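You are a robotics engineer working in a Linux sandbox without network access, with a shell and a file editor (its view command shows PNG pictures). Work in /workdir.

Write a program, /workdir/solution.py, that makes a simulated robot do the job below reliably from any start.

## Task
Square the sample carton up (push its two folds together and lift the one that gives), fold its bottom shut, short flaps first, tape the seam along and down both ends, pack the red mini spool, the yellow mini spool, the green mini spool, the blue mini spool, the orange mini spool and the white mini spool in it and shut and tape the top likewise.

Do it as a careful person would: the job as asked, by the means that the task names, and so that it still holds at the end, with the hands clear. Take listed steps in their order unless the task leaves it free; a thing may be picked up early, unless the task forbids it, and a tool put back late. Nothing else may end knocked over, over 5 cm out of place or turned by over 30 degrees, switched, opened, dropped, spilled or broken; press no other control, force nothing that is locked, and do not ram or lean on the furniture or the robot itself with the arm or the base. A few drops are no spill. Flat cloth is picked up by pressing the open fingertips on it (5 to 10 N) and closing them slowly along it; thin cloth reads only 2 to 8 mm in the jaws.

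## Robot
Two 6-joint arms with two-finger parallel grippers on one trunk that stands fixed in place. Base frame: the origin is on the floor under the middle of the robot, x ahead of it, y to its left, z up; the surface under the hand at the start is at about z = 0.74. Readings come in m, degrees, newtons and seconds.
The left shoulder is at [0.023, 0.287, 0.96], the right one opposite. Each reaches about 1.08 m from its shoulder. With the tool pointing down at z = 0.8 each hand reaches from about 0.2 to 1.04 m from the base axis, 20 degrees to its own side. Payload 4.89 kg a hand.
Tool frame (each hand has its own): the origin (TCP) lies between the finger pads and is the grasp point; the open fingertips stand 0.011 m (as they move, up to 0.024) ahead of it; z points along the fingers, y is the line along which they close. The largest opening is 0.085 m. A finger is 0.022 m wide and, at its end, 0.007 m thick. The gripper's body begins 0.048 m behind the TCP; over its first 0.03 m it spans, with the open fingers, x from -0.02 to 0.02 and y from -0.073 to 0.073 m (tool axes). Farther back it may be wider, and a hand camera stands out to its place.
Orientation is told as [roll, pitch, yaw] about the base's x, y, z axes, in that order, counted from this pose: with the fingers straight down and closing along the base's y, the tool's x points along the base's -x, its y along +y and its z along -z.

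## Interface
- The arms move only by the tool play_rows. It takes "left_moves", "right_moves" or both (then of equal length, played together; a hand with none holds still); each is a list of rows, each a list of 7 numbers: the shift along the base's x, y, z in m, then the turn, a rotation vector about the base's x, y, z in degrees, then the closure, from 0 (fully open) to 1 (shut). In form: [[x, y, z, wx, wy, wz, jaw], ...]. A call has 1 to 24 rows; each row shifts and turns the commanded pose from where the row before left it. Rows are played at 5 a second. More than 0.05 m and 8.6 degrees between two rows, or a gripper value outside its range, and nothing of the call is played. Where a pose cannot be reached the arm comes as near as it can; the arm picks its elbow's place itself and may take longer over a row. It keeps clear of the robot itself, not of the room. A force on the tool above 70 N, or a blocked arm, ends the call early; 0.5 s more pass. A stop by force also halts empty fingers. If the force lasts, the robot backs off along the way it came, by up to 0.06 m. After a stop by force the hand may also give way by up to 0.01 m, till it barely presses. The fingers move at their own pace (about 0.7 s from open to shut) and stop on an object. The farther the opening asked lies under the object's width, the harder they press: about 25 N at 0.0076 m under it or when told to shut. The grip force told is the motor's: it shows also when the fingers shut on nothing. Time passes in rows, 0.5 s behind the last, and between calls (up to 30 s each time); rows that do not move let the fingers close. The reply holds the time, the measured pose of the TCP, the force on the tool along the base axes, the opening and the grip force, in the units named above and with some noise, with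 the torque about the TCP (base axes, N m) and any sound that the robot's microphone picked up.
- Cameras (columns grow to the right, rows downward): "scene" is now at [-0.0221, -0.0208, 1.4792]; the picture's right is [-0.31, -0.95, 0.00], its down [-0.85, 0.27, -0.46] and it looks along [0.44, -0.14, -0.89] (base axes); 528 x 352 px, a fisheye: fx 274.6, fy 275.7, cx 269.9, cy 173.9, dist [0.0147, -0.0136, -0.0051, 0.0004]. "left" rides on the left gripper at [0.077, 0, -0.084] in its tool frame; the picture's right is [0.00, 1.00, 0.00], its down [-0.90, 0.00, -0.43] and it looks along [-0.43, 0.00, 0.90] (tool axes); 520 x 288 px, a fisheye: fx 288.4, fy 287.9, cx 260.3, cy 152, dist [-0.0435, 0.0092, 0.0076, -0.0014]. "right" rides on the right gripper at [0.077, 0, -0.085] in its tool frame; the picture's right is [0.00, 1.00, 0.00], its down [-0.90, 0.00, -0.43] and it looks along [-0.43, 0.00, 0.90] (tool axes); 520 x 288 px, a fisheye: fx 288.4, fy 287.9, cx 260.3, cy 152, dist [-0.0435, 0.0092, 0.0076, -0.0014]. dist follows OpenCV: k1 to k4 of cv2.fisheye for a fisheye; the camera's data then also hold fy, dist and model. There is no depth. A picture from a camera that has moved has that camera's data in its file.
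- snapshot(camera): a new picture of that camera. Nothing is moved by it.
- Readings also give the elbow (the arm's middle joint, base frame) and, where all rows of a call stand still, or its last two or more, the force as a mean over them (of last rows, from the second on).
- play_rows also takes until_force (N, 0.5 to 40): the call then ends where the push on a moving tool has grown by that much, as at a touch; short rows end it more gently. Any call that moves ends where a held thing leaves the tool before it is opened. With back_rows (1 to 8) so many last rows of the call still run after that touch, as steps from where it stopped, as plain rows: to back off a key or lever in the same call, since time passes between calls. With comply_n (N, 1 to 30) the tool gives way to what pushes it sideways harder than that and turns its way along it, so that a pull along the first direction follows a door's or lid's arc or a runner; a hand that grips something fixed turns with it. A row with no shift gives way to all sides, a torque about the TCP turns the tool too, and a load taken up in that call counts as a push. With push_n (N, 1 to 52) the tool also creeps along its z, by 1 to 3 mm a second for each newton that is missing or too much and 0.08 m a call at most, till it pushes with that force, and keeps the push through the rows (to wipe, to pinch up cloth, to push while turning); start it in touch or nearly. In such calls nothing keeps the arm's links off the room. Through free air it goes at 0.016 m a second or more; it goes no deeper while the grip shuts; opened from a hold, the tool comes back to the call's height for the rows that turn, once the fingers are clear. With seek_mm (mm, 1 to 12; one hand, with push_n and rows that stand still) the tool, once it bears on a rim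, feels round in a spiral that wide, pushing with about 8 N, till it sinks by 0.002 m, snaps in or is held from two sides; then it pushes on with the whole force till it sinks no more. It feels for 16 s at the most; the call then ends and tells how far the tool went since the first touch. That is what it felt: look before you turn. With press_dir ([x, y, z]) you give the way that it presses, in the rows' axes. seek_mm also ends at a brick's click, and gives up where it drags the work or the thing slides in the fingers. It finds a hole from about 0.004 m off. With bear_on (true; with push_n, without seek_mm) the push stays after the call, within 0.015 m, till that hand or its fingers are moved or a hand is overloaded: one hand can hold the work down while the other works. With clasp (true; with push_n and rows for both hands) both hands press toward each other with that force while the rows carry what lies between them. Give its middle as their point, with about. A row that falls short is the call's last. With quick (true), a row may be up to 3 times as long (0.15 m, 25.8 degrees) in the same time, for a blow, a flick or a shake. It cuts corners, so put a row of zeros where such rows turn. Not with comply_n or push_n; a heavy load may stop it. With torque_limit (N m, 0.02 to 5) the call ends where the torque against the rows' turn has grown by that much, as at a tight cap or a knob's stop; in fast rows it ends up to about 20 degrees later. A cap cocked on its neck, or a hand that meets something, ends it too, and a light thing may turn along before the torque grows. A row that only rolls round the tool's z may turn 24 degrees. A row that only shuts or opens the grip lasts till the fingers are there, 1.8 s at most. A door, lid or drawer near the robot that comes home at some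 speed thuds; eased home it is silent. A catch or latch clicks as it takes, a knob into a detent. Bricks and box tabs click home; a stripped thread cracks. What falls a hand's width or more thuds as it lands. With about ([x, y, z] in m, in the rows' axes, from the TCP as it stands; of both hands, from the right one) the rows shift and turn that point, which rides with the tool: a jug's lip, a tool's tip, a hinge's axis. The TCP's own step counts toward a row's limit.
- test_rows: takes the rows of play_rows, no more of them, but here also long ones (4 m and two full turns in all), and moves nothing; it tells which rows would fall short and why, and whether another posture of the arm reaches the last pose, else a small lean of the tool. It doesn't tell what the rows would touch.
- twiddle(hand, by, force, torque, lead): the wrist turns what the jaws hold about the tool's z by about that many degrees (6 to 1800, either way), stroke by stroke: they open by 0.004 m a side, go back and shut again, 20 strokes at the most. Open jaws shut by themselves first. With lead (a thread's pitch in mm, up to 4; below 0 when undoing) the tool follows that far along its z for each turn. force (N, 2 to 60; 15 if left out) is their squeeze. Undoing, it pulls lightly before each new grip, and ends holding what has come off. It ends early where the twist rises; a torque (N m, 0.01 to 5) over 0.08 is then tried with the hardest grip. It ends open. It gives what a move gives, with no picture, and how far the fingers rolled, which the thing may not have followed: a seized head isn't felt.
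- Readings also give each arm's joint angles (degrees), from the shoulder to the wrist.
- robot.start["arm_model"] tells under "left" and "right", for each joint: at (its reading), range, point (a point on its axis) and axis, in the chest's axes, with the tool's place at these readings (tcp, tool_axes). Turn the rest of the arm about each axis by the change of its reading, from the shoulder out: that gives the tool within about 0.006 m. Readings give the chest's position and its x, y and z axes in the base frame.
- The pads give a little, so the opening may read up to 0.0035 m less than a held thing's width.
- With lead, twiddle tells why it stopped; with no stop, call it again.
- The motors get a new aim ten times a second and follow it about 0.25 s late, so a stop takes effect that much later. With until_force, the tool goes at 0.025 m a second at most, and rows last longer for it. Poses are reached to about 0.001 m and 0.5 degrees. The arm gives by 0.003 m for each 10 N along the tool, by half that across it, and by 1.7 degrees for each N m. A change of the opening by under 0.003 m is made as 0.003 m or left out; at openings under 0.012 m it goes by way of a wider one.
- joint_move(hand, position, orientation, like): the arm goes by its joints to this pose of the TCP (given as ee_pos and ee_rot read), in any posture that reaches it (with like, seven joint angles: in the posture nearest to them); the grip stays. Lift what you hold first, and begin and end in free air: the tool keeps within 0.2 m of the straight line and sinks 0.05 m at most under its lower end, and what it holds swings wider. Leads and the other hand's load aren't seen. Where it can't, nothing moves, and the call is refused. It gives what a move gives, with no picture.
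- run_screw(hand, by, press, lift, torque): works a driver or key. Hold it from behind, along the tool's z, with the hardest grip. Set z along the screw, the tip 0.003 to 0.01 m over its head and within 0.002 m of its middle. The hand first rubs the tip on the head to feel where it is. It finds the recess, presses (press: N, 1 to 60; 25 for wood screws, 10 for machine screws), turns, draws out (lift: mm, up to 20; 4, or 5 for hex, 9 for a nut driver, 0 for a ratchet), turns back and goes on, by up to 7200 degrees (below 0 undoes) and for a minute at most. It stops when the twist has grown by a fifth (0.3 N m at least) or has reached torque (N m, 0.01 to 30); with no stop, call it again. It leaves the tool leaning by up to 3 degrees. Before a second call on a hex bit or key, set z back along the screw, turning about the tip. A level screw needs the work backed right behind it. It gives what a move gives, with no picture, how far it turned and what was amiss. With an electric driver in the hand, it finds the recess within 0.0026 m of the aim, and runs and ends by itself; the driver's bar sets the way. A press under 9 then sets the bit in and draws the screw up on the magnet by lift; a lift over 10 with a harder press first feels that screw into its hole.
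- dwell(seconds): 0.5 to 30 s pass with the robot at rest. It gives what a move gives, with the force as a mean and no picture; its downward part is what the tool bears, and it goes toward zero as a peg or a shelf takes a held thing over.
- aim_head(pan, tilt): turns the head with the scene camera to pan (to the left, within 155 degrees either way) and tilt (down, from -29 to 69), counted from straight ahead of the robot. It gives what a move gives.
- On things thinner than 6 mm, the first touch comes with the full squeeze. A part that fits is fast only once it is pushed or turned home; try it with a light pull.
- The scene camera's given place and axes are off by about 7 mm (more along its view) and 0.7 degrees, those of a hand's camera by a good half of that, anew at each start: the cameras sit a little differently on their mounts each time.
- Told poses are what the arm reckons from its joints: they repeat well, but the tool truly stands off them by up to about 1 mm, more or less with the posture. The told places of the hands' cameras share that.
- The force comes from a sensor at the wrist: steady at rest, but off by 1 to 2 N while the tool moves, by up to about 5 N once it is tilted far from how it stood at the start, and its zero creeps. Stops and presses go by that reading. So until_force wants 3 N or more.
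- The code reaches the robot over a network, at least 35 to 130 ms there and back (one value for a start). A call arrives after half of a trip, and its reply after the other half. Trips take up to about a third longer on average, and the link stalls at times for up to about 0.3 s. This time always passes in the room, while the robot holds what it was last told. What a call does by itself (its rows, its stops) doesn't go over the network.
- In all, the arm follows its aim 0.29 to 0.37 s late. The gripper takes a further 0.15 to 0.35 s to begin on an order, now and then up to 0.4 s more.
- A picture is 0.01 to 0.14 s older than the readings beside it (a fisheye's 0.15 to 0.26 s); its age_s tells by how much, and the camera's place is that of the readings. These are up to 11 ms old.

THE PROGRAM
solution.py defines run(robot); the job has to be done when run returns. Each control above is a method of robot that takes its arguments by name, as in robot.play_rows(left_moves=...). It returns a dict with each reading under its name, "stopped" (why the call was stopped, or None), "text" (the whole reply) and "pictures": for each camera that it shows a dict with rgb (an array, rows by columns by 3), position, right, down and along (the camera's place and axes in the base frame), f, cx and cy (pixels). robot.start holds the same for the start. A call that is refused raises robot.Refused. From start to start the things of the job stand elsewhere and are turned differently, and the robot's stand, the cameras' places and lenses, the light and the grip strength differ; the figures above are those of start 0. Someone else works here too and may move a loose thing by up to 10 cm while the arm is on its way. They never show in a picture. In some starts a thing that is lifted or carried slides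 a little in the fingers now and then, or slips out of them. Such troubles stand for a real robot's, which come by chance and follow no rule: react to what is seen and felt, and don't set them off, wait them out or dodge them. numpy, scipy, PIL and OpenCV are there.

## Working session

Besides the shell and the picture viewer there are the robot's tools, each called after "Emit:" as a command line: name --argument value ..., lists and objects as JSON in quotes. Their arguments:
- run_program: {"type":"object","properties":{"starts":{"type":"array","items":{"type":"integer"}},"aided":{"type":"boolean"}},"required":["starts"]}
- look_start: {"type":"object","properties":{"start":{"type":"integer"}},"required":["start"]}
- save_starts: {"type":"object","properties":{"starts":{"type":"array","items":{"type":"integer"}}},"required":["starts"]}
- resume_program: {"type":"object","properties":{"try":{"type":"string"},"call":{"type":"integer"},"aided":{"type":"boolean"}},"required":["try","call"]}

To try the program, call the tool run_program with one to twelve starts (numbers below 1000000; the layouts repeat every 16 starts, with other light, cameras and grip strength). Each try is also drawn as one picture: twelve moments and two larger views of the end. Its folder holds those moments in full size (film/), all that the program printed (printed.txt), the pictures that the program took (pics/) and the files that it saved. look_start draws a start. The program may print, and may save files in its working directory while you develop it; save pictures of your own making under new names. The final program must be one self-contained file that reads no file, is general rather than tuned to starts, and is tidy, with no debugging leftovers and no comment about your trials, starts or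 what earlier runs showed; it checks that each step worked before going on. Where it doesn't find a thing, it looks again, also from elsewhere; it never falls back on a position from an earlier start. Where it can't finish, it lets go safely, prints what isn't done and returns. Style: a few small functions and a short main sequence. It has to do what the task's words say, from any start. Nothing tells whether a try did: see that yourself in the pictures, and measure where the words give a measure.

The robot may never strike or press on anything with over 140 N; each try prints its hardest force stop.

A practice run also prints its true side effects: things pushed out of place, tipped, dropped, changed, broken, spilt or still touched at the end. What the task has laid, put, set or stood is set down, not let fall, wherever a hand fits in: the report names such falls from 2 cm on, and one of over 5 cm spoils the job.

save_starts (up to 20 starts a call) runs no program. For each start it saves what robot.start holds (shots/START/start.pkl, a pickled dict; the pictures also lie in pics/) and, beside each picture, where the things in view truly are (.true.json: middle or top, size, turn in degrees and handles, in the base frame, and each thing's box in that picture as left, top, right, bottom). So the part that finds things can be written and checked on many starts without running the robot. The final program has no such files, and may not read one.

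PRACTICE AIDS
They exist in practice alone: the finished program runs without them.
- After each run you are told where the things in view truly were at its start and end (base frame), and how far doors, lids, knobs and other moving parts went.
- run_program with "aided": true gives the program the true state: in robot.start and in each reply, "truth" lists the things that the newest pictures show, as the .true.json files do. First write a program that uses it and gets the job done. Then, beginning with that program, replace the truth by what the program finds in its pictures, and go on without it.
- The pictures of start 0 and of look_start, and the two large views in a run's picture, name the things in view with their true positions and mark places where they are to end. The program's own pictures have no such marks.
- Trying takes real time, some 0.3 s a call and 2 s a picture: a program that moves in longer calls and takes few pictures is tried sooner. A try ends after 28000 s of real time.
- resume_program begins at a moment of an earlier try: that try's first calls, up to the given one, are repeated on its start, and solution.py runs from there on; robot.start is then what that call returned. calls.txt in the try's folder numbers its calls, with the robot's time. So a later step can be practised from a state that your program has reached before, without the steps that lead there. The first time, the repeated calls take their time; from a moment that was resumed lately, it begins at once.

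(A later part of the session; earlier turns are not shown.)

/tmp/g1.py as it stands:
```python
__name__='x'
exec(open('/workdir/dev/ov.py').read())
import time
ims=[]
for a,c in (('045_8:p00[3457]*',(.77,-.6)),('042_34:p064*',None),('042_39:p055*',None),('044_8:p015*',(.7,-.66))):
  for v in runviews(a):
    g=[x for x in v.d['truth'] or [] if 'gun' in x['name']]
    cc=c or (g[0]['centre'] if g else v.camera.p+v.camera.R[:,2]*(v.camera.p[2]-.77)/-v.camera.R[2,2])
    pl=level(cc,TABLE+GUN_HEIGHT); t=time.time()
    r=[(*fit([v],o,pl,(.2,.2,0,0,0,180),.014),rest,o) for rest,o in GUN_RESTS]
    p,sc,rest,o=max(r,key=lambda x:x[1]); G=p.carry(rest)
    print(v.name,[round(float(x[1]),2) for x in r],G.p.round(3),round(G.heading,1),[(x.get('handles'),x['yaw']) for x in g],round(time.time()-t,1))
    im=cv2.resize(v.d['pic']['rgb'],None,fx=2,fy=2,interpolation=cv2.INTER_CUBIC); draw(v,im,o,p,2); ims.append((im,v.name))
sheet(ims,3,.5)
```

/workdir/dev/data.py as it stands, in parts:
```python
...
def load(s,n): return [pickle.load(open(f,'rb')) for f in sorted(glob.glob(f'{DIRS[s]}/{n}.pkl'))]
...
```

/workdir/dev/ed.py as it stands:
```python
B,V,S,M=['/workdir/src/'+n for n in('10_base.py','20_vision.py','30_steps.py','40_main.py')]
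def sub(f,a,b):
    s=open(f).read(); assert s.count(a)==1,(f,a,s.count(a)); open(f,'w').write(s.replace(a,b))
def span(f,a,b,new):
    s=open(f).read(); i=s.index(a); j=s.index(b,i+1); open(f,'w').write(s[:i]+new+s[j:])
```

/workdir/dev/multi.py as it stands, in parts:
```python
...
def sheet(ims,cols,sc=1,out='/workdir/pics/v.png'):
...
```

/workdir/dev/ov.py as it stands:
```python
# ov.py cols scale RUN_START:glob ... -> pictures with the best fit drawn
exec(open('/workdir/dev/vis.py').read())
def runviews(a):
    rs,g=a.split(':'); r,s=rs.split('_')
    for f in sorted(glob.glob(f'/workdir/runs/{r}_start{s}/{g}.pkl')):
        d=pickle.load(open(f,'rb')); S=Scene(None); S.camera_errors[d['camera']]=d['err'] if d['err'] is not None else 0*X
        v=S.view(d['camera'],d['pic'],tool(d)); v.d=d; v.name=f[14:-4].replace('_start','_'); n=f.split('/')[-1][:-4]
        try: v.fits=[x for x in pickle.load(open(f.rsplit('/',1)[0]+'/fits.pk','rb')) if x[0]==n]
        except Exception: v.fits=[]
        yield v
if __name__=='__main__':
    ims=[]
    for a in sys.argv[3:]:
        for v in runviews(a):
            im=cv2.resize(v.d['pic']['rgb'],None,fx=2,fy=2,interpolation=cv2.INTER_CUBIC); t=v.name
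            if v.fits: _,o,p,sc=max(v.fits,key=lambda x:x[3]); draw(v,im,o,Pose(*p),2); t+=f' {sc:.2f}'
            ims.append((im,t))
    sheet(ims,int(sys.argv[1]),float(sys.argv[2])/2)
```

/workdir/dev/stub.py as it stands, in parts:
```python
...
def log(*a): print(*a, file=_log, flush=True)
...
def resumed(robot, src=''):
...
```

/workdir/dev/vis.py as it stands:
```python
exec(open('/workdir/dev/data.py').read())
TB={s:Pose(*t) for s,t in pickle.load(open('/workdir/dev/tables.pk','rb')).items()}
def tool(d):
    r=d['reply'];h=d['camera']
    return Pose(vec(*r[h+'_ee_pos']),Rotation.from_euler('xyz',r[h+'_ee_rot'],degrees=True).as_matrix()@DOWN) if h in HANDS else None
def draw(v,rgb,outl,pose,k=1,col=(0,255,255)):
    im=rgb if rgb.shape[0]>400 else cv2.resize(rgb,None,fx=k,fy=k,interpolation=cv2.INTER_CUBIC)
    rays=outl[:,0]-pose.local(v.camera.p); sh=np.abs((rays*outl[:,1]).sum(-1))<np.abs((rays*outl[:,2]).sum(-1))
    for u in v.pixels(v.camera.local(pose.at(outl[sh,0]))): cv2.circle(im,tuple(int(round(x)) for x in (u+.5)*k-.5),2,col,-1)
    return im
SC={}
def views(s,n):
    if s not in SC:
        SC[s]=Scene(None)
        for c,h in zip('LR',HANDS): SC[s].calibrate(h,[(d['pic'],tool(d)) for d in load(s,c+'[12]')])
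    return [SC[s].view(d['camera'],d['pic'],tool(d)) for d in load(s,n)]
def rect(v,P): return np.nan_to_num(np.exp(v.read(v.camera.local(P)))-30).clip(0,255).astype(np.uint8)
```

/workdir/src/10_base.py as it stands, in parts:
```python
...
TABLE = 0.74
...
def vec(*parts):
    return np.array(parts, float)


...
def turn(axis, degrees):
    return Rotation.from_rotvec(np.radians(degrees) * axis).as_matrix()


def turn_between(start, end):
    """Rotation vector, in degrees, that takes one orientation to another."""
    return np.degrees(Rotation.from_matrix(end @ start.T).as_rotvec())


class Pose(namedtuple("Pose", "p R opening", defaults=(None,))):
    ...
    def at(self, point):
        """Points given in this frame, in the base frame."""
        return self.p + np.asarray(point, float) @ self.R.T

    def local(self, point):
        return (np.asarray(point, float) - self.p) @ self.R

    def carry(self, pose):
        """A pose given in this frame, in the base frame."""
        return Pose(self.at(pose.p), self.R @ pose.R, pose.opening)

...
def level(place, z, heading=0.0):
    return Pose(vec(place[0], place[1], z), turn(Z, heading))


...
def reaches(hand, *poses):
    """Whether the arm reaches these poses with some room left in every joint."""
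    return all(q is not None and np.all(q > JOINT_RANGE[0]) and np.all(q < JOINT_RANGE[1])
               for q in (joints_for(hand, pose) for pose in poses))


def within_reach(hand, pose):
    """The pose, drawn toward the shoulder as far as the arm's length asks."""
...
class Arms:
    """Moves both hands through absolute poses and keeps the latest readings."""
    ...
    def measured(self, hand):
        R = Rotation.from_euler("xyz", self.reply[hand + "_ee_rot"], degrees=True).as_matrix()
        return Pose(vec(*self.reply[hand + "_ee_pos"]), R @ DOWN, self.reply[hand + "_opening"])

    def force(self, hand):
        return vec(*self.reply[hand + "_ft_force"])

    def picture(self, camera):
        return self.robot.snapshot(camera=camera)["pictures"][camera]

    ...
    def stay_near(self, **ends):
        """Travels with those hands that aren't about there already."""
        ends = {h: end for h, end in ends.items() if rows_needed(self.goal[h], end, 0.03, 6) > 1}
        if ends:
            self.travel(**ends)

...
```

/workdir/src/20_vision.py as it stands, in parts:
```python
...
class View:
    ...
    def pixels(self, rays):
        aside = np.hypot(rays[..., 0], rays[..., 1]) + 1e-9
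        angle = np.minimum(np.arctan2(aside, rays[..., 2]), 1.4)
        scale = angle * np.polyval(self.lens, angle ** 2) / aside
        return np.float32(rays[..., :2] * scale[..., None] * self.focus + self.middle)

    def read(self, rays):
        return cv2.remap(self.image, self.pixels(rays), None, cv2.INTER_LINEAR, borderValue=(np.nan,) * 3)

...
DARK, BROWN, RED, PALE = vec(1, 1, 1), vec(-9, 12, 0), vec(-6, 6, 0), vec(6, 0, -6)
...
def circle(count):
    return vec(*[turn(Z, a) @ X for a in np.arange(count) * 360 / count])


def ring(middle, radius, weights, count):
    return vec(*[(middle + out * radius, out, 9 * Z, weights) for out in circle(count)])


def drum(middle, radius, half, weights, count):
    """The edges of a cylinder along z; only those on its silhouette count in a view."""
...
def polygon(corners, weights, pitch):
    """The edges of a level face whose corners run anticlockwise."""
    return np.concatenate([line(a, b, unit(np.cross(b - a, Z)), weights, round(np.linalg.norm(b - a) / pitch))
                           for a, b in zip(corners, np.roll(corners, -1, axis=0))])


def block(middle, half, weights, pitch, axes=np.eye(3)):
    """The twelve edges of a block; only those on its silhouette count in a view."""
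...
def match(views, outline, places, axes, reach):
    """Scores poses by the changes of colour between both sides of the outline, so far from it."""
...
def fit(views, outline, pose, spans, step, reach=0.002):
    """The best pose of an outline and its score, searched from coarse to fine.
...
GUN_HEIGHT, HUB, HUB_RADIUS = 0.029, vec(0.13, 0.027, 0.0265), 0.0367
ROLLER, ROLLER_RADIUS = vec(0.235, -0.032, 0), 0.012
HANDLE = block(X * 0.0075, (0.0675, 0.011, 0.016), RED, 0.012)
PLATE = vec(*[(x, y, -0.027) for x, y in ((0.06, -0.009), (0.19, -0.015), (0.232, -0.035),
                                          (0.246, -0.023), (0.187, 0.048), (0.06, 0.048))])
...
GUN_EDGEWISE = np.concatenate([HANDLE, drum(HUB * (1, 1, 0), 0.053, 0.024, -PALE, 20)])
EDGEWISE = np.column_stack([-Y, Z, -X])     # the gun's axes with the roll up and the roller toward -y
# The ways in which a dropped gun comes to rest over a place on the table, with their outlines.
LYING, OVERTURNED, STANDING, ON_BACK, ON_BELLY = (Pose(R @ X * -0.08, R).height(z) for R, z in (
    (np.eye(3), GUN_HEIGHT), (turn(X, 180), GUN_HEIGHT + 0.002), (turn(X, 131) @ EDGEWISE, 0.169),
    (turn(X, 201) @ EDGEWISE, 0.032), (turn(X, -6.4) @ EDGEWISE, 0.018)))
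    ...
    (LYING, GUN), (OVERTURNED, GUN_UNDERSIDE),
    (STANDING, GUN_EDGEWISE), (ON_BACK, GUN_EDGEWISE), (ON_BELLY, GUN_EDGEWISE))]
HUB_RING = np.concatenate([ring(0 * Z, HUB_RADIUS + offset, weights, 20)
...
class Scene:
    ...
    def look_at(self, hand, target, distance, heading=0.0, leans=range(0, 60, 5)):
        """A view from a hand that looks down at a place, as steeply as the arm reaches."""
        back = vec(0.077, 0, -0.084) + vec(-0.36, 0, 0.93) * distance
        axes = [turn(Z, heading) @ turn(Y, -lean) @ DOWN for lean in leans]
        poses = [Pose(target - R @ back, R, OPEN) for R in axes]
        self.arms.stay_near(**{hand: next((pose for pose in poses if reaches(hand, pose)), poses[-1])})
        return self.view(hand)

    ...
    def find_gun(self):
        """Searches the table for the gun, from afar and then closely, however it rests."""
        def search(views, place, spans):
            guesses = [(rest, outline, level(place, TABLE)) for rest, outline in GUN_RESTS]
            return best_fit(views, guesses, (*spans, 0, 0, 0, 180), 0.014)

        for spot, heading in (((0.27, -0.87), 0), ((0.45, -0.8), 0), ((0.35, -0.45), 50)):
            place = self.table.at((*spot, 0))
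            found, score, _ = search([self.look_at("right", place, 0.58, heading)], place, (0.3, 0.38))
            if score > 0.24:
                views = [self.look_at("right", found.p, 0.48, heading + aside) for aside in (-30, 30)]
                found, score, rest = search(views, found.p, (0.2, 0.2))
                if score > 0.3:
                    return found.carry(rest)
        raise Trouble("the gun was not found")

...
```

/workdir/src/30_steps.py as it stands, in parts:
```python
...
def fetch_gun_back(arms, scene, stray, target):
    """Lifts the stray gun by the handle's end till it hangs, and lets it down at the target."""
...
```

View /workdir/pics/v.png

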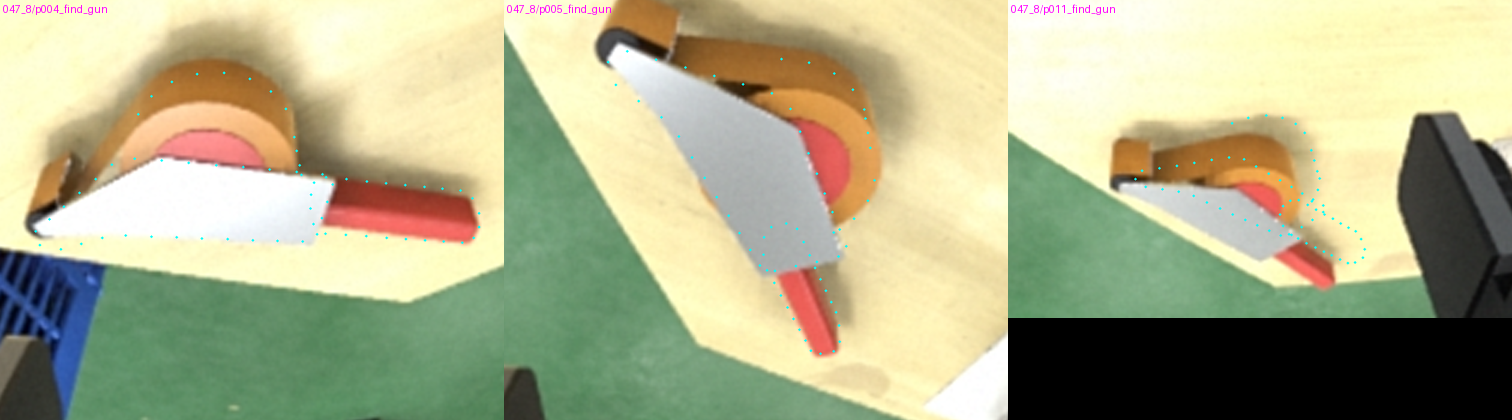

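```bash
cd /workdir && cat > /tmp/g2.py <<'E'
__name__='x'
exec(open('/workdir/dev/ov.py').read())
H=block(0*Z,(0.058, 0.011, 0.016), RED, 0.014); P=polygon(PLATE,PALE,.016); D=drum(HUB*(1,1,0),.053,.024,-PALE,20); D=D[D[:,0,1]>.04]
ims=[]
for a in ('45','78'):
  vs=list(runviews(f'047_8:p00[{a}]*'))
  g=level((1.085,-.485),TABLE,-128).carry(OVERTURNED)
  p,sc=fit(vs,np.concatenate([H,P,D]),g,(.03,.03,.03,15,15,8),.01); print(p.p.round(4),turn_between(np.eye(3),g.R.T@p.R).round(1),sc,p.R[2])
  for nm,o in (('H',H),('P',P),('D',D)):
    q,sc=fit(vs,o,p,(.01,.01,.01,0,0,0),.004); print(nm,p.local(q.p).round(4),round(sc,2))
  for v in vs:
    im=cv2.resize(v.d['pic']['rgb'],None,fx=4,fy=4,interpolation=cv2.INTER_CUBIC); draw(v,im,np.concatenate([H,P,D]),p,4,(0,0,255)); c=(v.pixels(v.camera.local(p.at(X*.1)))*4).astype(int); ims.append((im[max(0,c[1]-330):,max(0,c[0]-420):][:700,:840].copy(),v.name))
  if a=='45':
    for v in vs:
      xs,ys=np.meshgrid(np.arange(840)*.0003+.03,np.arange(700)*.0003-.09); im=rect(v,p.at(np.stack([xs,ys,xs*0-.027],-1))).copy()
      for x in np.arange(.04,.28,.02):
        for y in np.arange(-.08,.11,.02): cv2.circle(im,(int((x-.03)/.0003),int((y+.09)/.0003)),5 if abs(y)<1e-4 and round(x*100)%10==0 else 2,(0,0,255),-1)
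      ims.append((im,'plate plane, 2cm grid'))
sheet(ims[:4],4,.45)
E
python3 /tmp/g2.py
```

```text
[ 1.1286 -0.4287  0.7588] [-4.3  6.9  4.5] 0.381364276146993 [ 0.1227  0.0699 -0.99  ]
H [-0.015  -0.002   0.0043] 0.4
P [-0.0057 -0.004   0.0038] 0.42
D [0.0025 0.003  0.0075] 0.61
[ 1.1475 -0.4375  0.7551] [-4.2  5.5  6.1] 0.3479830282967196 [ 0.0992  0.0683 -0.9927]
H [-0.0158 -0.0025  0.005 ] 0.41
P [-0.0058 -0.005   0.003 ] 0.38
D [0.0035 0.0045 0.0045] 0.6
```

View /workdir/pics/v.png

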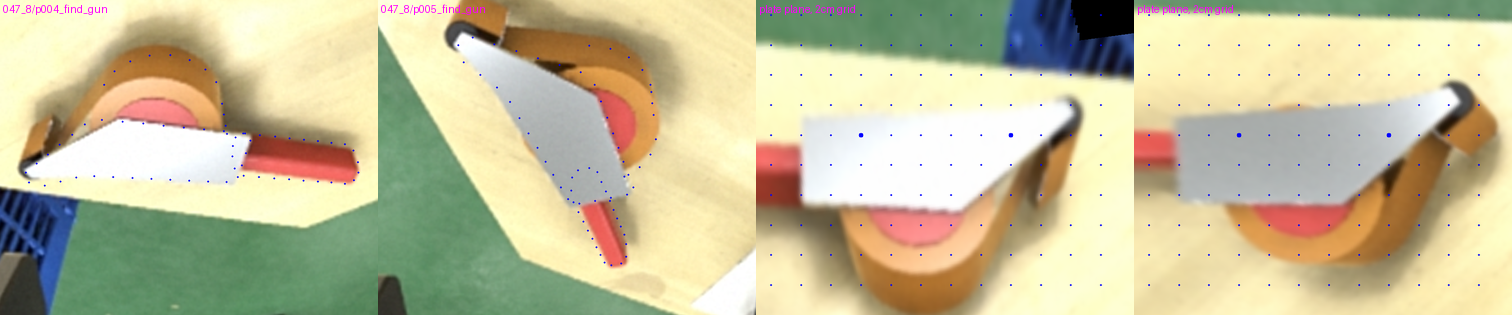

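```bash
cd /workdir && cat > /tmp/g2.py <<'E'
__name__='x'
exec(open('/workdir/dev/ov.py').read())
H=HANDLE[HANDLE[:,0,0]<.05]; D=drum(HUB*(1,1,0),.053,.024,-PALE,20); D=D[D[:,0,1]>.04]; Ro=ring(ROLLER-Z*.025,.012,DARK,12); Hb=ring(HUB*(1,1,-.95),HUB_RADIUS,RED,24)[3:10]
vs=list(runviews(f'047_8:p00[45]*'))
g=level((1.075,-.48),TABLE,-128).carry(OVERTURNED)
p,sc=fit(vs,np.concatenate([H,Ro,Hb,D]),g,(.03,.03,.02,12,12,8),.007); print(p.p.round(4),sc,p.R[2],p.at(HUB))
for nm,o in (('H',H),('R',Ro),('D',D)):
    q,sc=fit(vs,o,p,(.01,.01,.01,0,0,0),.004); print(nm,p.local(q.p).round(4),round(sc,2))
C=vec((.054,-.018,-.029),(.184,-.03,-.029),(.23,-.04,-.029),(.239,-.029,-.029),(.162,.038,-.029),(.054,.038,-.029))
sc=lambda C,r:match(vs,polygon(C,PALE,.006),p.p[None],p.R[None],r)[0]
for r in (.006,.003,.0015):
 for it in range(12):
  for i in range(6):
    for d in circle(8)*.001:
      C2=C.copy(); C2[i]+=d
      if sc(C2,r)>sc(C,r): C=C2
print(C.round(3).tolist(),sc(C,.002))
E
python3 /tmp/g2.py
```

```text
[ 1.1256 -0.4308  0.7588] 0.4809230498747173 [ 0.0752  0.0317 -0.9967] [ 1.0155 -0.5079  0.743 ]
H [-0.0002  0.0003  0.0003] 0.53
R [-0.0015  0.0145  0.0017] 0.3
D [-0.001   0.0008  0.0005] 0.61
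[[0.053, -0.014, -0.029], [0.186, -0.028, -0.029], [0.234, -0.041, -0.029], [0.244, -0.026, -0.029], [0.16, 0.041, -0.029], [0.053, 0.042, -0.029]] 0.5617461622224809
```

```bash
cd /workdir && python3 - <<'E'
exec(open('dev/ed.py').read())
span(V,"PLATE = vec","EDGEWISE = np.column",'''ROLL = drum(HUB * (1, 1, 0), 0.053, 0.024, -PALE, 20)
PLATE = polygon(vec(*[(x, y, -0.029) for x, y in ((0.053, -0.014), (0.186, -0.028), (0.234, -0.041),
                                                  (0.244, -0.026), (0.16, 0.041), (0.053, 0.042))]), PALE, 0.016)
GUN = np.concatenate([HANDLE, ring(HUB, HUB_RADIUS, RED, 24)])
GUN_UNDERSIDE = np.concatenate([PLATE, HANDLE[HANDLE[:, 0, 0] < 0.05], ROLL[ROLL[:, 0, 1] > 0.04]])
GUN_ON_EDGE = np.concatenate([HANDLE, ROLL])
''')
sub(V,"(STANDING, GUN_EDGEWISE), (ON_BACK, GUN_EDGEWISE), (ON_BELLY, GUN_EDGEWISE)","(STANDING, GUN_ON_EDGE), (ON_BACK, GUN_ON_EDGE), (ON_BELLY, GUN_ON_EDGE)")
sub(V,"(turn(X, 180), GUN_HEIGHT + 0.002)","(turn(Y, -4) @ turn(X, 180), 0.021)")
sub(V,"self.arms.stay_near(**{hand: next((pose for pose in poses if reaches(hand, pose)), poses[-1])})",'''pose = next((pose for pose in poses if reaches(hand, pose)), within_reach(hand, poses[0]))
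        self.arms.stay_near(**{hand: pose})''')
sub(V,"for aside in (-30, 30)]\n                found, score, rest = search(views, found.p, (0.2, 0.2))","for aside in (-25, 25)]\n                found, score, rest = search(views, found.p, (0.16, 0.16))")
E
grep -n "EDGEWISE" src/*.py | cut -c1-120; python3 /tmp/g1.py | cut -c1-120; dev/build t7
```

```text
src/20_vision.py:159:EDGEWISE = np.column_stack([-Y, Z, -X])     # the gun's axes with the roll up and the roller toward
src/20_vision.py:162:    (np.eye(3), GUN_HEIGHT), (turn(Y, -4) @ turn(X, 180), 0.021), (turn(X, 131) @ EDGEWISE, 0.169),
src/20_vision.py:163:    (turn(X, 201) @ EDGEWISE, 0.032), (turn(X, -6.4) @ EDGEWISE, 0.018)))
src/30_steps.py:257:        R = turn(X, slope) @ EDGEWISE
045_8/p003_gun_under_hand [0.33, 0.21, 0.32, 0.36, 0.31] [ 0.876 -0.625  0.801] 159.4 [([[0.775, -0.64, 0.908]], 97.0)] 
045_8/p004_find_gun [0.3, 0.2, 0.37, 0.39, 0.33] [ 0.864 -0.672  0.801] 140.9 [] 7.6
045_8/p005_find_gun [0.27, 0.23, 0.39, 0.34, 0.27] [ 0.773 -0.644  0.938] 101.0 [] 8.0
045_8/p007_find_gun [0.27, 0.21, 0.39, 0.32, 0.27] [ 0.777 -0.669  0.938] -17.5 [] 8.6
042_34/p064_find_gun [0.19, 0.17, 0.33, 0.2, 0.2] [ 1.034 -0.617  0.938] 47.7 [] 7.8
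042_39/p055_find_gun [0.24, 0.43, 0.23, 0.22, 0.22] [ 0.72  -0.743  0.79 ] -3.9 [] 8.2
044_8/p015_gun_under_hand [0.38, 0.21, 0.37, 0.23, 0.22] [ 0.639 -0.667  0.798] 7.5 [([[0.647, -0.663, 0.769]], 5.0)] 8.
```

Emit:
resume_program --try "046_start8" --call 101 --aided true

```text
start 8: the program ran to its end; ended at 721 s after 83 calls; force stops 0; side effects: carton gun on the floor; sample carton back bottom is still touched; sample carton front bottom is still touched; picture: runs/048_start8/film.png
truly, at the start (base frame, m): sample carton middle [0.725, -0.215, 0.742], turned -90.0 degrees; mini spool middle [0.602, 0.102, 0.759], turned 5.0 degrees; sample carton inside top [0.68, -0.215, 0.828], turned -90.0 degrees; mini spool middle [0.677, 0.169, 0.759], turned 82.0 degrees; mini spool middle [0.834, 0.042, 0.759], turned -109.0 degrees; mini spool middle [0.819, 0.137, 0.759], turned 52.0 degrees; mini spool middle [0.919, -0.021, 0.759], turned -143.0 degrees; mini spool middle [0.903, 0.124, 0.759], turned -7.0 degrees; sample carton left bottom flap middle [0.635, -0.18, 0.749], turned to 0.0 degrees (shut 90.0, open 0.0); sample carton front bottom flap middle [0.631, -0.215, 0.742], turned to 0.0 degrees (shut 90.0, open 0.0); sample carton left wall middle [0.725, -0.18, 0.749], turned to 2.0 degrees (shut 90.0, open 0.0); sample carton back bottom flap middle [0.631, -0.385, 0.752], turned to 0.0 degrees (shut 90.0, open 0.0); sample carton back wall middle [0.725, -0.385, 0.752], turned to 178.0 degrees (shut 90.0, open 0.0); sample carton left top flap middle [0.815, -0.18, 0.749], turned to 0.0 degrees (shut 90.0, open 0.0); sample carton front top flap middle [0.819, -0.215, 0.742], turned to 0.0 degrees (shut 90.0, open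 0.0); sample carton back top flap middle [0.819, -0.385, 0.752], turned to 0.0 degrees (shut 90.0, open 0.0)
truly, at the end (base frame, m): sample carton middle [0.628, -0.321, 0.876], turned -35.0 degrees; mini spool middle [0.602, 0.102, 0.759], turned 5.0 degrees; sample carton inside top [0.678, -0.25, 0.921], turned -35.0 degrees; mini spool middle [0.677, 0.169, 0.759], turned 82.0 degrees; mini spool middle [0.834, 0.042, 0.759], turned -109.0 degrees; mini spool middle [0.919, -0.021, 0.759], turned -143.0 degrees; mini spool middle [0.903, 0.124, 0.759], turned -7.0 degrees; sample carton left bottom flap middle [0.612, -0.202, 0.923], turned to 90.0 degrees (shut 90.0, open 0.0); sample carton left wall middle [0.576, -0.178, 0.876], turned to 91.7 degrees (shut 90.0, open 0.0); sample carton back bottom flap middle [0.699, -0.211, 0.927], turned to 90.3 degrees (shut 90.0, open 0.0); sample carton front bottom flap middle [0.653, -0.285, 0.927], turned to 90.3 degrees (shut 90.0, open 0.0); sample carton back wall middle [0.724, -0.176, 0.876], turned to 88.3 degrees (shut 90.0, open 0.0); sample carton right bottom flap middle [0.739, -0.295, 0.923], turned to 90.0 degrees (shut 90.0, open 0.0); sample carton left top flap middle [0.576, -0.178, 0.786], turned to 0.0 degrees (shut 90.0, open 0.0); sample carton front top flap middle [0.627, -0.321, 0.783], turned to -0.7 degrees (shut 90.0, open 0.0)
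truly, parts that move: sample carton left bottom flap turns from 90 (shut) to 0 (open) degrees: 0 at the start, 0 to 90 on the way, 90 at the end; sample carton front bottom flap turns from 90 (shut) to 0 (open) degrees: 0 at the start, 0 to 90.3 on the way, 90.3 at the end; sample carton left wall turns from 90 (shut) to 0 (open) degrees: 2 at the start, 2 to 91.8 on the way, 91.7 at the end; sample carton back bottom flap turns from 90 (shut) to 0 (open) degrees: 0 at the start, 0 to 90.3 on the way, 90.3 at the end; sample carton back wall turns from 90 (shut) to 0 (open) degrees: 178 at the start, 88.2 to 178 on the way, 88.3 at the end; sample carton left top flap turns from 90 (shut) to 0 (open) degrees: 0 at the start, 0 to 0 on the way, 0 at the end; sample carton front top flap turns from 90 (shut) to 0 (open) degrees: 0 at the start, -0.9 to 0 on the way, -0.7 at the end; sample carton back top flap turns from 90 (shut) to 0 (open) degrees: 0 at the start, 0 to 0 on the way, 0 at the end
Trouble: right hand out of reach, approached as far as the arm can: row 11 (row 11: the arm would meet the other arm; short by 0.029 m and 2.0 degrees)
Trouble: right hand out of reach, approached as far as the arm can: row 5 (row 5: the arm would meet the other arm; short by 0.039 m and 2.0 degrees)
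Trouble: right hand out of reach, approached as far as the arm can: row 11 (row 11: the arm would meet the other arm; short by 0.029 m and 2.0 degrees)
Trouble: right hand out of reach, approached as far as the arm can: row 5 (row 5: the arm would meet the other arm; short by 0.038 m and 2.0 degrees)
```

```bash
cd /workdir && sed -i 's/TABLE+GUN_HEIGHT/TABLE/' /tmp/g1.py; dev/lq 048_8 | grep -v "let_go" | cut -c1-140 | head -64
```

```text
state from /workdir/runs/046_start8/state.pk
 # p001_test lw=92 
342.9 look_at.st r[678 -426 1146] e[1 0 0] F[1 -1 0] o85 
 # p002_find_carton lw=92 | box [ 0.675 -0.247 0.876 ] h52.4 s0.39
346.8 look_at.st r[667 -590 1196] e[0 0 0] F[0 1 0] o85 
 # p003_find_gun lw=92 | [ 1.063 -0.488 0.74 ] h-131.8 s0.49
367.9 look_at.st r[922 -422 1080] e[1 0 0] F[-1 0 -1] o85 
 # p004_find_gun lw=92 
371.1 look_at.st r[921 -555 1080] e[0 0 0] F[0 0 -1] o85 
 # p005_find_gun lw=92 | [ 1.071 -0.489 0.74 ] h-132.9 s0.55
387.8 draw_gun_.tr r[1001 -507 841] e[-1 0 1] F[0 -1 -2] o0 
388.9 draw_gun_.pr r[1001 -508 838] e[-1 0 1] F[0 -1 -2] o0 
389.9 draw_gun_.pr r[1001 -507 835] e[-1 0 0] F[0 -1 -2] o0 
390.9 draw_gun_.pr r[1001 -508 832] e[0 0 0] F[-1 -1 -2] o0 
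391.9 draw_gun_.pr r[1001 -507 830] e[-1 0 1] F[0 0 -2] o0 
392.9 draw_gun_.pr r[1001 -507 827] e[-1 0 1] F[0 -1 -2] o0 
393.9 draw_gun_.pr r[1001 -508 826] e[0 0 3] F[-2 0 2] o0 
394.9 draw_gun_.pr r[1000 -508 824] e[-1 -1 4] F[-3 -2 4] o0 
395.9 draw_gun_.pr r[1000 -508 824] e[-1 -1 7] F[-4 -2 8] o0 
396.9 draw_gun_.pr r[1000 -508 824] e[-1 -1 10] F[-5 -2 12] o0 
398.0 draw_gun_.pr r[1000 -508 824] e[-2 -1 13] F[-6 -1 17] o0 
399.0 draw_gun_.pr r[1000 -508 824] e[-2 0 16] F[-7 -1 21] o0 
402.6 draw_gun_.sh r[856 -566 818] e[2 2 10] F[6 2 16] o0 
403.8 draw_gun_.sh r[852 -568 868] e[-1 0 0] F[0 0 -2] o0 
410.8 look_at.st r[666 -589 1197] e[-1 1 1] F[0 0 -1] o85 
 # p006_find_gun lw=92 | [ 0.945 -0.551 0.74 ] h-132.7 s0.51
433.4 look_at.st r[858 -511 1102] e[0 0 0] F[-1 0 0] o85 
 # p007_find_gun lw=92 
436.3 look_at.st r[858 -592 1102] e[0 0 0] F[0 0 -1] o85 
 # p008_find_gun lw=92 | [ 0.945 -0.549 0.74 ] h-132.6 s0.49
451.1 fetch_gun.tr r[1023 -465 845] e[0 0 1] F[1 -1 -1] o70 
453.1 grip_hand. r[1023 -465 769] e[0 0 0] F[1 -2 -1] o70 
455.1 grip_hand.gr r[1023 -465 769] e[0 0 0] F[2 -1 -1] o22 
460.9 fetch_gun. r[904 -460 1049] e[0 -1 0] F[0 0 -5] o22 
463.5 fetch_gun.tr r[732 -650 1038] e[-3 0 4] F[1 1 6] o24 
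466.5 fetch_gun. r[732 -650 1035] e[-3 0 1] F[-2 -2 -1] o23 
467.5 fetch_gun.pr r[733 -650 1034] e[-2 0 3] F[0 -1 3] o22 
475.1 fetch_gun. r[573 -650 777] e[-2 0 5] F[-1 -1 9] o22 
 ! thud 477.9
477.9 fetch_gun.gr r[572 -650 779] e[-3 0 7] F[0 0 -2] o60 thud
479.2 fetch_gun.sh r[573 -649 842] e[-2 1 0] F[0 -1 -2] o60 
484.0 look_at.st r[667 -592 1195] e[0 -1 -1] F[0 0 -1] o85 
 # p009_find_gun lw=92 | [ 0.617 -0.976 0.74 ] h-173.3 s0.35
508.1 look_at.st r[532 -936 1103] e[1 0 1] F[0 0 0] o85 
 # p010_find_gun lw=92 
511.0 look_at.st r[531 -1017 1102] e[0 0 0] F[0 0 -1] o85 
 # p011_find_gun lw=92 | [ 0.644 -1.053 0.74 ] h91.9 s0.20
525.4 look_at.st r[809 -522 1182] e[0 0 -1] F[0 0 -1] o85 
 # p012_find_gun lw=92 | [ 0.883 -0.123 0.74 ] h-21.9 s0.30
550.0 look_at.st r[796 -83 1102] e[0 0 0] F[0 0 -1] o85 
 # p013_find_gun lw=92 
553.3 look_at.st r[797 -165 1102] e[0 -1 0] F[0 0 -1] o85 
 # p014_find_gun lw=92 | [ 1.019 -0.185 0.74 ] h-112.0 s0.18
565.9 look_at.st r[796 -272 1195] e[0 0 0] F[0 0 -1] o85 
 # p015_find_gun lw=92 | [0.634 0.027 0.74 ] h14.7 s0.37
588.3 look_at.st r[568 -33 1110] e[0 0 0] F[2 0 0] o86 
601.1 look_at.st r[667 -590 1196] e[0 0 0] F[0 0 -1] o85 
 # p016_find_gun lw=92 | [ 0.618 -0.975 0.74 ] h-173.5 s0.35
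623.3 look_at.st r[530 -936 1103] e[-1 -1 0] F[0 0 -1] o85 
 # p017_find_gun lw=92 
626.2 look_at.st r[532 -1015 1102] e[0 1 0] F[0 0 -1] o85 
 # p018_find_gun lw=92 | [ 0.644 -1.052 0.74 ] h91.9 s0.20
641.0 look_at.st r[808 -521 1182] e[0 0 0] F[0 0 -1] o85 
 # p019_find_gun lw=92 | [ 0.883 -0.121 0.74 ] h-20.7 s0.30
```

```bash
cd /workdir && ls runs/048_start8/film runs/048_start8/pics | head -60 | tr '\n' ' '; grep -n " 4[5-7][0-9]\." runs/048_start8/calls.txt | tr '\n' ';'; cat dev/show.py | head -20
```

```text
runs/048_start8/film: 00_335s.png 01_339s.png 02_368s.png 03_409s.png 04_433s.png 05_461s.png 06_508s.png 07_550s.png 08_588s.png 09_667s.png 10_710s.png 11_721s.png  runs/048_start8/pics: 132_scene.json 132_scene.png 134_right.json 134_right.png 136_right.json 136_right.png 139_right.json 139_right.png 141_right.json 141_right.png 160_right.json 160_right.png 163_right.json 163_right.png 165_right.json 165_right.png 179_right.json 179_right.png 182_right.json 182_right.png 184_right.json 184_right.png 186_right.json 186_right.png 189_right.json 189_right.png 191_right.json 191_right.png 193_right.json 193_right.png 203_right.json 203_right.png 206_right.json 206_right.png 208_right.json 208_right.png 210_right.json 210_right.png 213_right.json 213_right.png 215_right.json 215_right.png 217_right.json 217_right.png 132:132 451.1 s play_rows;133:133 453.1 s play_rows;134:134 455.1 s play_rows;135:135 460.9 s play_rows;136:136 463.5 s play_rows;137:137 466.5 s play_rows;138:138 467.5 s play_rows;139:139 473.1 s play_rows;140:140 475.1 s play_rows;141:141 477.9 s play_rows;142:142 479.2 s play_rows;import sys,pickle,glob,numpy as np
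import os
if os.path.exists('/workdir/pics/v.png'): os.remove('/workdir/pics/v.png')
from PIL import Image,ImageDraw
# usage: show.py run cols scale names...
run=sorted(glob.glob('/workdir/runs/*'))[-1] if sys.argv[1]=='last' else glob.glob(f'/workdir/runs/{sys.argv[1]}_*')[0]
cols=int(sys.argv[2]); sc=float(sys.argv[3]); ims=[]
names=sys.argv[4:]
fs=[]
for n in names: fs+=sorted(glob.glob(f'{run}/{n}.pkl'))
for f in fs:
    a=pickle.load(open(f,'rb'))['pic']['rgb']
    if a.shape[0]==288: a=a[::-1,::-1]
    im=Image.fromarray(a); im=im.resize((int(im.width*sc),int(im.height*sc)),Image.LANCZOS); ImageDraw.Draw(im).text((3,3),f.split('/')[-1][:-4],fill=(255,0,255)); ims.append(im)
W=max(i.width for i in ims);H=max(i.height for i in ims)
o=Image.new('RGB',(W*cols,H*((len(ims)+cols-1)//cols)))
for k,i in enumerate(ims): o.paste(i,(k%cols*W,k//cols*H))
o.save('/workdir/pics/v.png')
```

```bash
cd /workdir && cat > dev/t8.py <<'E'

def filmed(a, n=6, cams=('scene',)):
    pl = Arms.play
    def play(self, rows):
        k = pl(self, rows[:n]); log('     F', a.force('right').round(0), a.reply['right_moment'], a.measured('right').p.round(3))
        for c in cams: a.picture(c)
        return k
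    Arms.play = play
def test(robot):
    a, s = resumed(robot); stray = level((.945, -.549), TABLE, -132.6).carry(OVERTURNED)
    robot.aim_head(pan=-35, tilt=35)
    gh = grip_handle
    def g(*x): gh(*x); filmed(a)
    globals()['grip_handle'] = g
    fetch_gun_back(a, s, stray, level(s.work.p + vec(0.09, -0.41, 0), TABLE).carry(LYING))
E
dev/build t8
```

```text
(no output)
```

Emit:
resume_program --try "048_start8" --call 132 --aided true

```text
start 8: the program ran to its end; ended at 494 s after 36 calls; force stops 0; side effects: carton gun on the floor; sample carton back bottom is still touched; sample carton front bottom is still touched; picture: runs/049_start8/film.png
truly, at the start (base frame, m): sample carton middle [0.725, -0.215, 0.742], turned -90.0 degrees; mini spool middle [0.602, 0.102, 0.759], turned 5.0 degrees; sample carton inside top [0.68, -0.215, 0.828], turned -90.0 degrees; mini spool middle [0.677, 0.169, 0.759], turned 82.0 degrees; mini spool middle [0.834, 0.042, 0.759], turned -109.0 degrees; mini spool middle [0.819, 0.137, 0.759], turned 52.0 degrees; mini spool middle [0.919, -0.021, 0.759], turned -143.0 degrees; mini spool middle [0.903, 0.124, 0.759], turned -7.0 degrees; sample carton left bottom flap middle [0.635, -0.18, 0.749], turned to 0.0 degrees (shut 90.0, open 0.0); sample carton front bottom flap middle [0.631, -0.215, 0.742], turned to 0.0 degrees (shut 90.0, open 0.0); sample carton left wall middle [0.725, -0.18, 0.749], turned to 2.0 degrees (shut 90.0, open 0.0); sample carton back bottom flap middle [0.631, -0.385, 0.752], turned to 0.0 degrees (shut 90.0, open 0.0); sample carton back wall middle [0.725, -0.385, 0.752], turned to 178.0 degrees (shut 90.0, open 0.0); sample carton left top flap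 middle [0.815, -0.18, 0.749], turned to 0.0 degrees (shut 90.0, open 0.0); sample carton front top flap middle [0.819, -0.215, 0.742], turned to 0.0 degrees (shut 90.0, open 0.0); sample carton back top flap middle [0.819, -0.385, 0.752], turned to 0.0 degrees (shut 90.0, open 0.0)
truly, at the end (base frame, m): sample carton middle [0.628, -0.32, 0.876], turned -35.0 degrees; mini spool middle [0.602, 0.102, 0.759], turned 5.0 degrees; sample carton inside top [0.678, -0.25, 0.921], turned -35.0 degrees; mini spool middle [0.677, 0.169, 0.759], turned 82.0 degrees; mini spool middle [0.834, 0.042, 0.759], turned -109.0 degrees; mini spool middle [0.919, -0.021, 0.759], turned -143.0 degrees; mini spool middle [0.903, 0.124, 0.759], turned -7.0 degrees; sample carton left bottom flap middle [0.612, -0.202, 0.923], turned to 90.0 degrees (shut 90.0, open 0.0); sample carton left wall middle [0.576, -0.178, 0.876], turned to 91.7 degrees (shut 90.0, open 0.0); sample carton back bottom flap middle [0.699, -0.211, 0.927], turned to 90.3 degrees (shut 90.0, open 0.0); sample carton front bottom flap middle [0.653, -0.285, 0.927], turned to 90.3 degrees (shut 90.0, open 0.0); sample carton back wall middle [0.724, -0.176, 0.876], turned to 88.3 degrees (shut 90.0, open 0.0); sample carton left top flap middle [0.576, -0.178, 0.786], turned to 0.0 degrees (shut 90.0, open 0.0); sample carton front top flap middle [0.627, -0.321, 0.783], turned to -0.9 degrees (shut 90.0, open 0.0); sample carton right wall middle [0.775, -0.318, 0.876], turned to 91.7 degrees (shut 90.0, open 0.0); sample carton right top flap middle [0.775, -0.318, 0.787], turned to 0.1 degrees (shut 90.0, open 0.0)
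truly, parts that move: sample carton left bottom flap turns from 90 (shut) to 0 (open) degrees: 0 at the start, 0 to 90 on the way, 90 at the end; sample carton front bottom flap turns from 90 (shut) to 0 (open) degrees: 0 at the start, 0 to 90.3 on the way, 90.3 at the end; sample carton left wall turns from 90 (shut) to 0 (open) degrees: 2 at the start, 2 to 91.8 on the way, 91.7 at the end; sample carton back bottom flap turns from 90 (shut) to 0 (open) degrees: 0 at the start, 0 to 90.3 on the way, 90.3 at the end; sample carton back wall turns from 90 (shut) to 0 (open) degrees: 178 at the start, 88.2 to 178 on the way, 88.3 at the end; sample carton left top flap turns from 90 (shut) to 0 (open) degrees: 0 at the start, 0 to 0 on the way, 0 at the end; sample carton front top flap turns from 90 (shut) to 0 (open) degrees: 0 at the start, -0.9 to 0 on the way, -0.9 at the end; sample carton back top flap turns from 90 (shut) to 0 (open) degrees: 0 at the start, 0 to 0 on the way, 0 at the end
```

```bash
cd /workdir && dev/lq 049_8 | grep -v "#.*lw=92 $" | cut -c1-110; python3 - <<'E'
import pickle,glob,numpy as np,cv2
fs=sorted(glob.glob('/workdir/runs/049_start8/p0*.pkl'))
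ims=[]
for f in fs:
    a=pickle.load(open(f,'rb'))['pic']['rgb'][90:260,150:380]; a=cv2.resize(a,None,fx=1.35,fy=1.35,interpolation=cv2.INTER_CUBIC); cv2.putText(a,f[-13:-9],(3,14),0,.5,(255,0,255)); ims.append(a)
ims=(ims+[ims[0]*0]*5)[:15]
cv2.imwrite('/workdir/pics/v.png',np.vstack([np.hstack(ims[i:i+5]) for i in (0,5,10)])[...,::-1])
E
```

```text
state from /workdir/runs/048_start8/state.pk
456.4 fetch_gun.tr r[1022 -465 844] e[0 0 0] F[1 -2 -1] o70 
458.2 grip_hand. r[1023 -465 769] e[0 0 0] F[1 -2 -1] o70 
460.3 grip_hand.gr r[1023 -465 769] e[0 0 0] F[0 -1 0] o22 
 F [ 1. -1. -4.] [0.23, -0.14, 0.06] [ 1.009 -0.464 0.852]
 # p001_play lw=92 gun[0.983, -0.491, 0.829] y-133 t165 
 F [ 1. -1. -2.] [-0.03, 0.03, 0.05] [ 0.973 -0.463 0.937]
 # p002_play lw=92 gun[0.947, -0.49, 0.897] y-132 t145 
 F [ 0. -0. -4.] [0.11, -0.21, 0.03] [ 0.923 -0.461 1.02 ]
 # p003_play lw=92 gun[0.904, -0.481, 0.964] y-132 t119 
 F [ 0. -0. -5.] [0.1, -0.14, 0.0] [ 0.903 -0.46 1.047]
 # p004_play lw=92 gun[0.889, -0.474, 0.986] y-130 t105 
469.2 fetch_gun. r[903 -460 1047] e[0 0 -2] F[0 0 -5] o22 
 F [1. 1. 4.] [-0.51, 0.02, 0.04] [ 0.781 -0.596 1.042]
 # p005_play lw=92 gun[0.761, -0.603, 0.981] y-160 t106 
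 F [1. 1. 3.] [-0.38, 0.27, 0.02] [ 0.733 -0.65 1.037]
 # p006_play lw=92 gun[0.71, -0.652, 0.977] y-175 t110 
472.9 fetch_gun.tr r[733 -650 1037] e[-2 -1 3] F[1 1 3] o22 
 F [-0. -0. -0.] [-0.3, 0.16, 0.06] [ 0.733 -0.65 1.036]
 # p007_play lw=92 gun[0.719, -0.65, 0.977] y-176 t110 
 F [-1. -1. -1.] [-0.33, -0.09, 0.14] [ 0.734 -0.65 1.036]
 # p008_play lw=92 gun[0.73, -0.651, 0.982] y-176 t106 
477.0 fetch_gun. r[734 -650 1036] e[-1 0 2] F[-1 -1 -1] o22 
 F [-1. -1. 2.] [-0.38, -0.27, 0.24] [ 0.733 -0.65 1.034]
 # p009_play lw=92 gun[0.728, -0.651, 0.981] y-175 t107 
478.1 fetch_gun.pr r[733 -650 1034] e[-2 0 3] F[-1 -1 2] o22 
 F [ 0. -1. -1.] [-0.2, -0.06, 0.18] [ 0.685 -0.65 1.01 ]
 # p010_play lw=92 gun[0.669, -0.65, 0.96] y-178 t121 
 F [-2. -1. -5.] [-0.01, -0.16, 0.16] [ 0.641 -0.65 0.966]
 # p011_play lw=92 gun[0.622, -0.65, 0.916] y-179 t124 
 F [-2. -1. -4.] [0.1, -0.2, 0.18] [ 0.605 -0.65 0.908]
 # p012_play lw=92 gun[0.583, -0.65, 0.859] y-179 t125 
 F [-3. -1. -1.] [0.06, 0.05, 0.14] [ 0.582 -0.65 0.844]
 # p013_play lw=92 gun[0.557, -0.65, 0.796] y-179 t128 
 F [-0. -1. 11.] [0.07, 0.0, 0.13] [ 0.575 -0.65 0.78 ]
 # p014_play lw=92 gun[0.539, -0.65, 0.759] y-180 t163 
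489.8 fetch_gun. r[575 -650 780] e[0 0 8] F[0 -1 11] o22 
 ! thud 492.7
 F [-0. -0. -2.] [0.05, -0.12, 0.08] [ 0.575 -0.65 0.781]
492.7 fetch_gun.gr r[575 -650 781] e[0 0 9] F[0 0 -2] o60 thud
 F [ 0. -1. -2.] [0.11, -0.05, 0.11] [ 0.575 -0.65 0.842]
494.0 fetch_gun.sh r[575 -650 842] e[0 0 0] F[0 -1 -2] o60 
```

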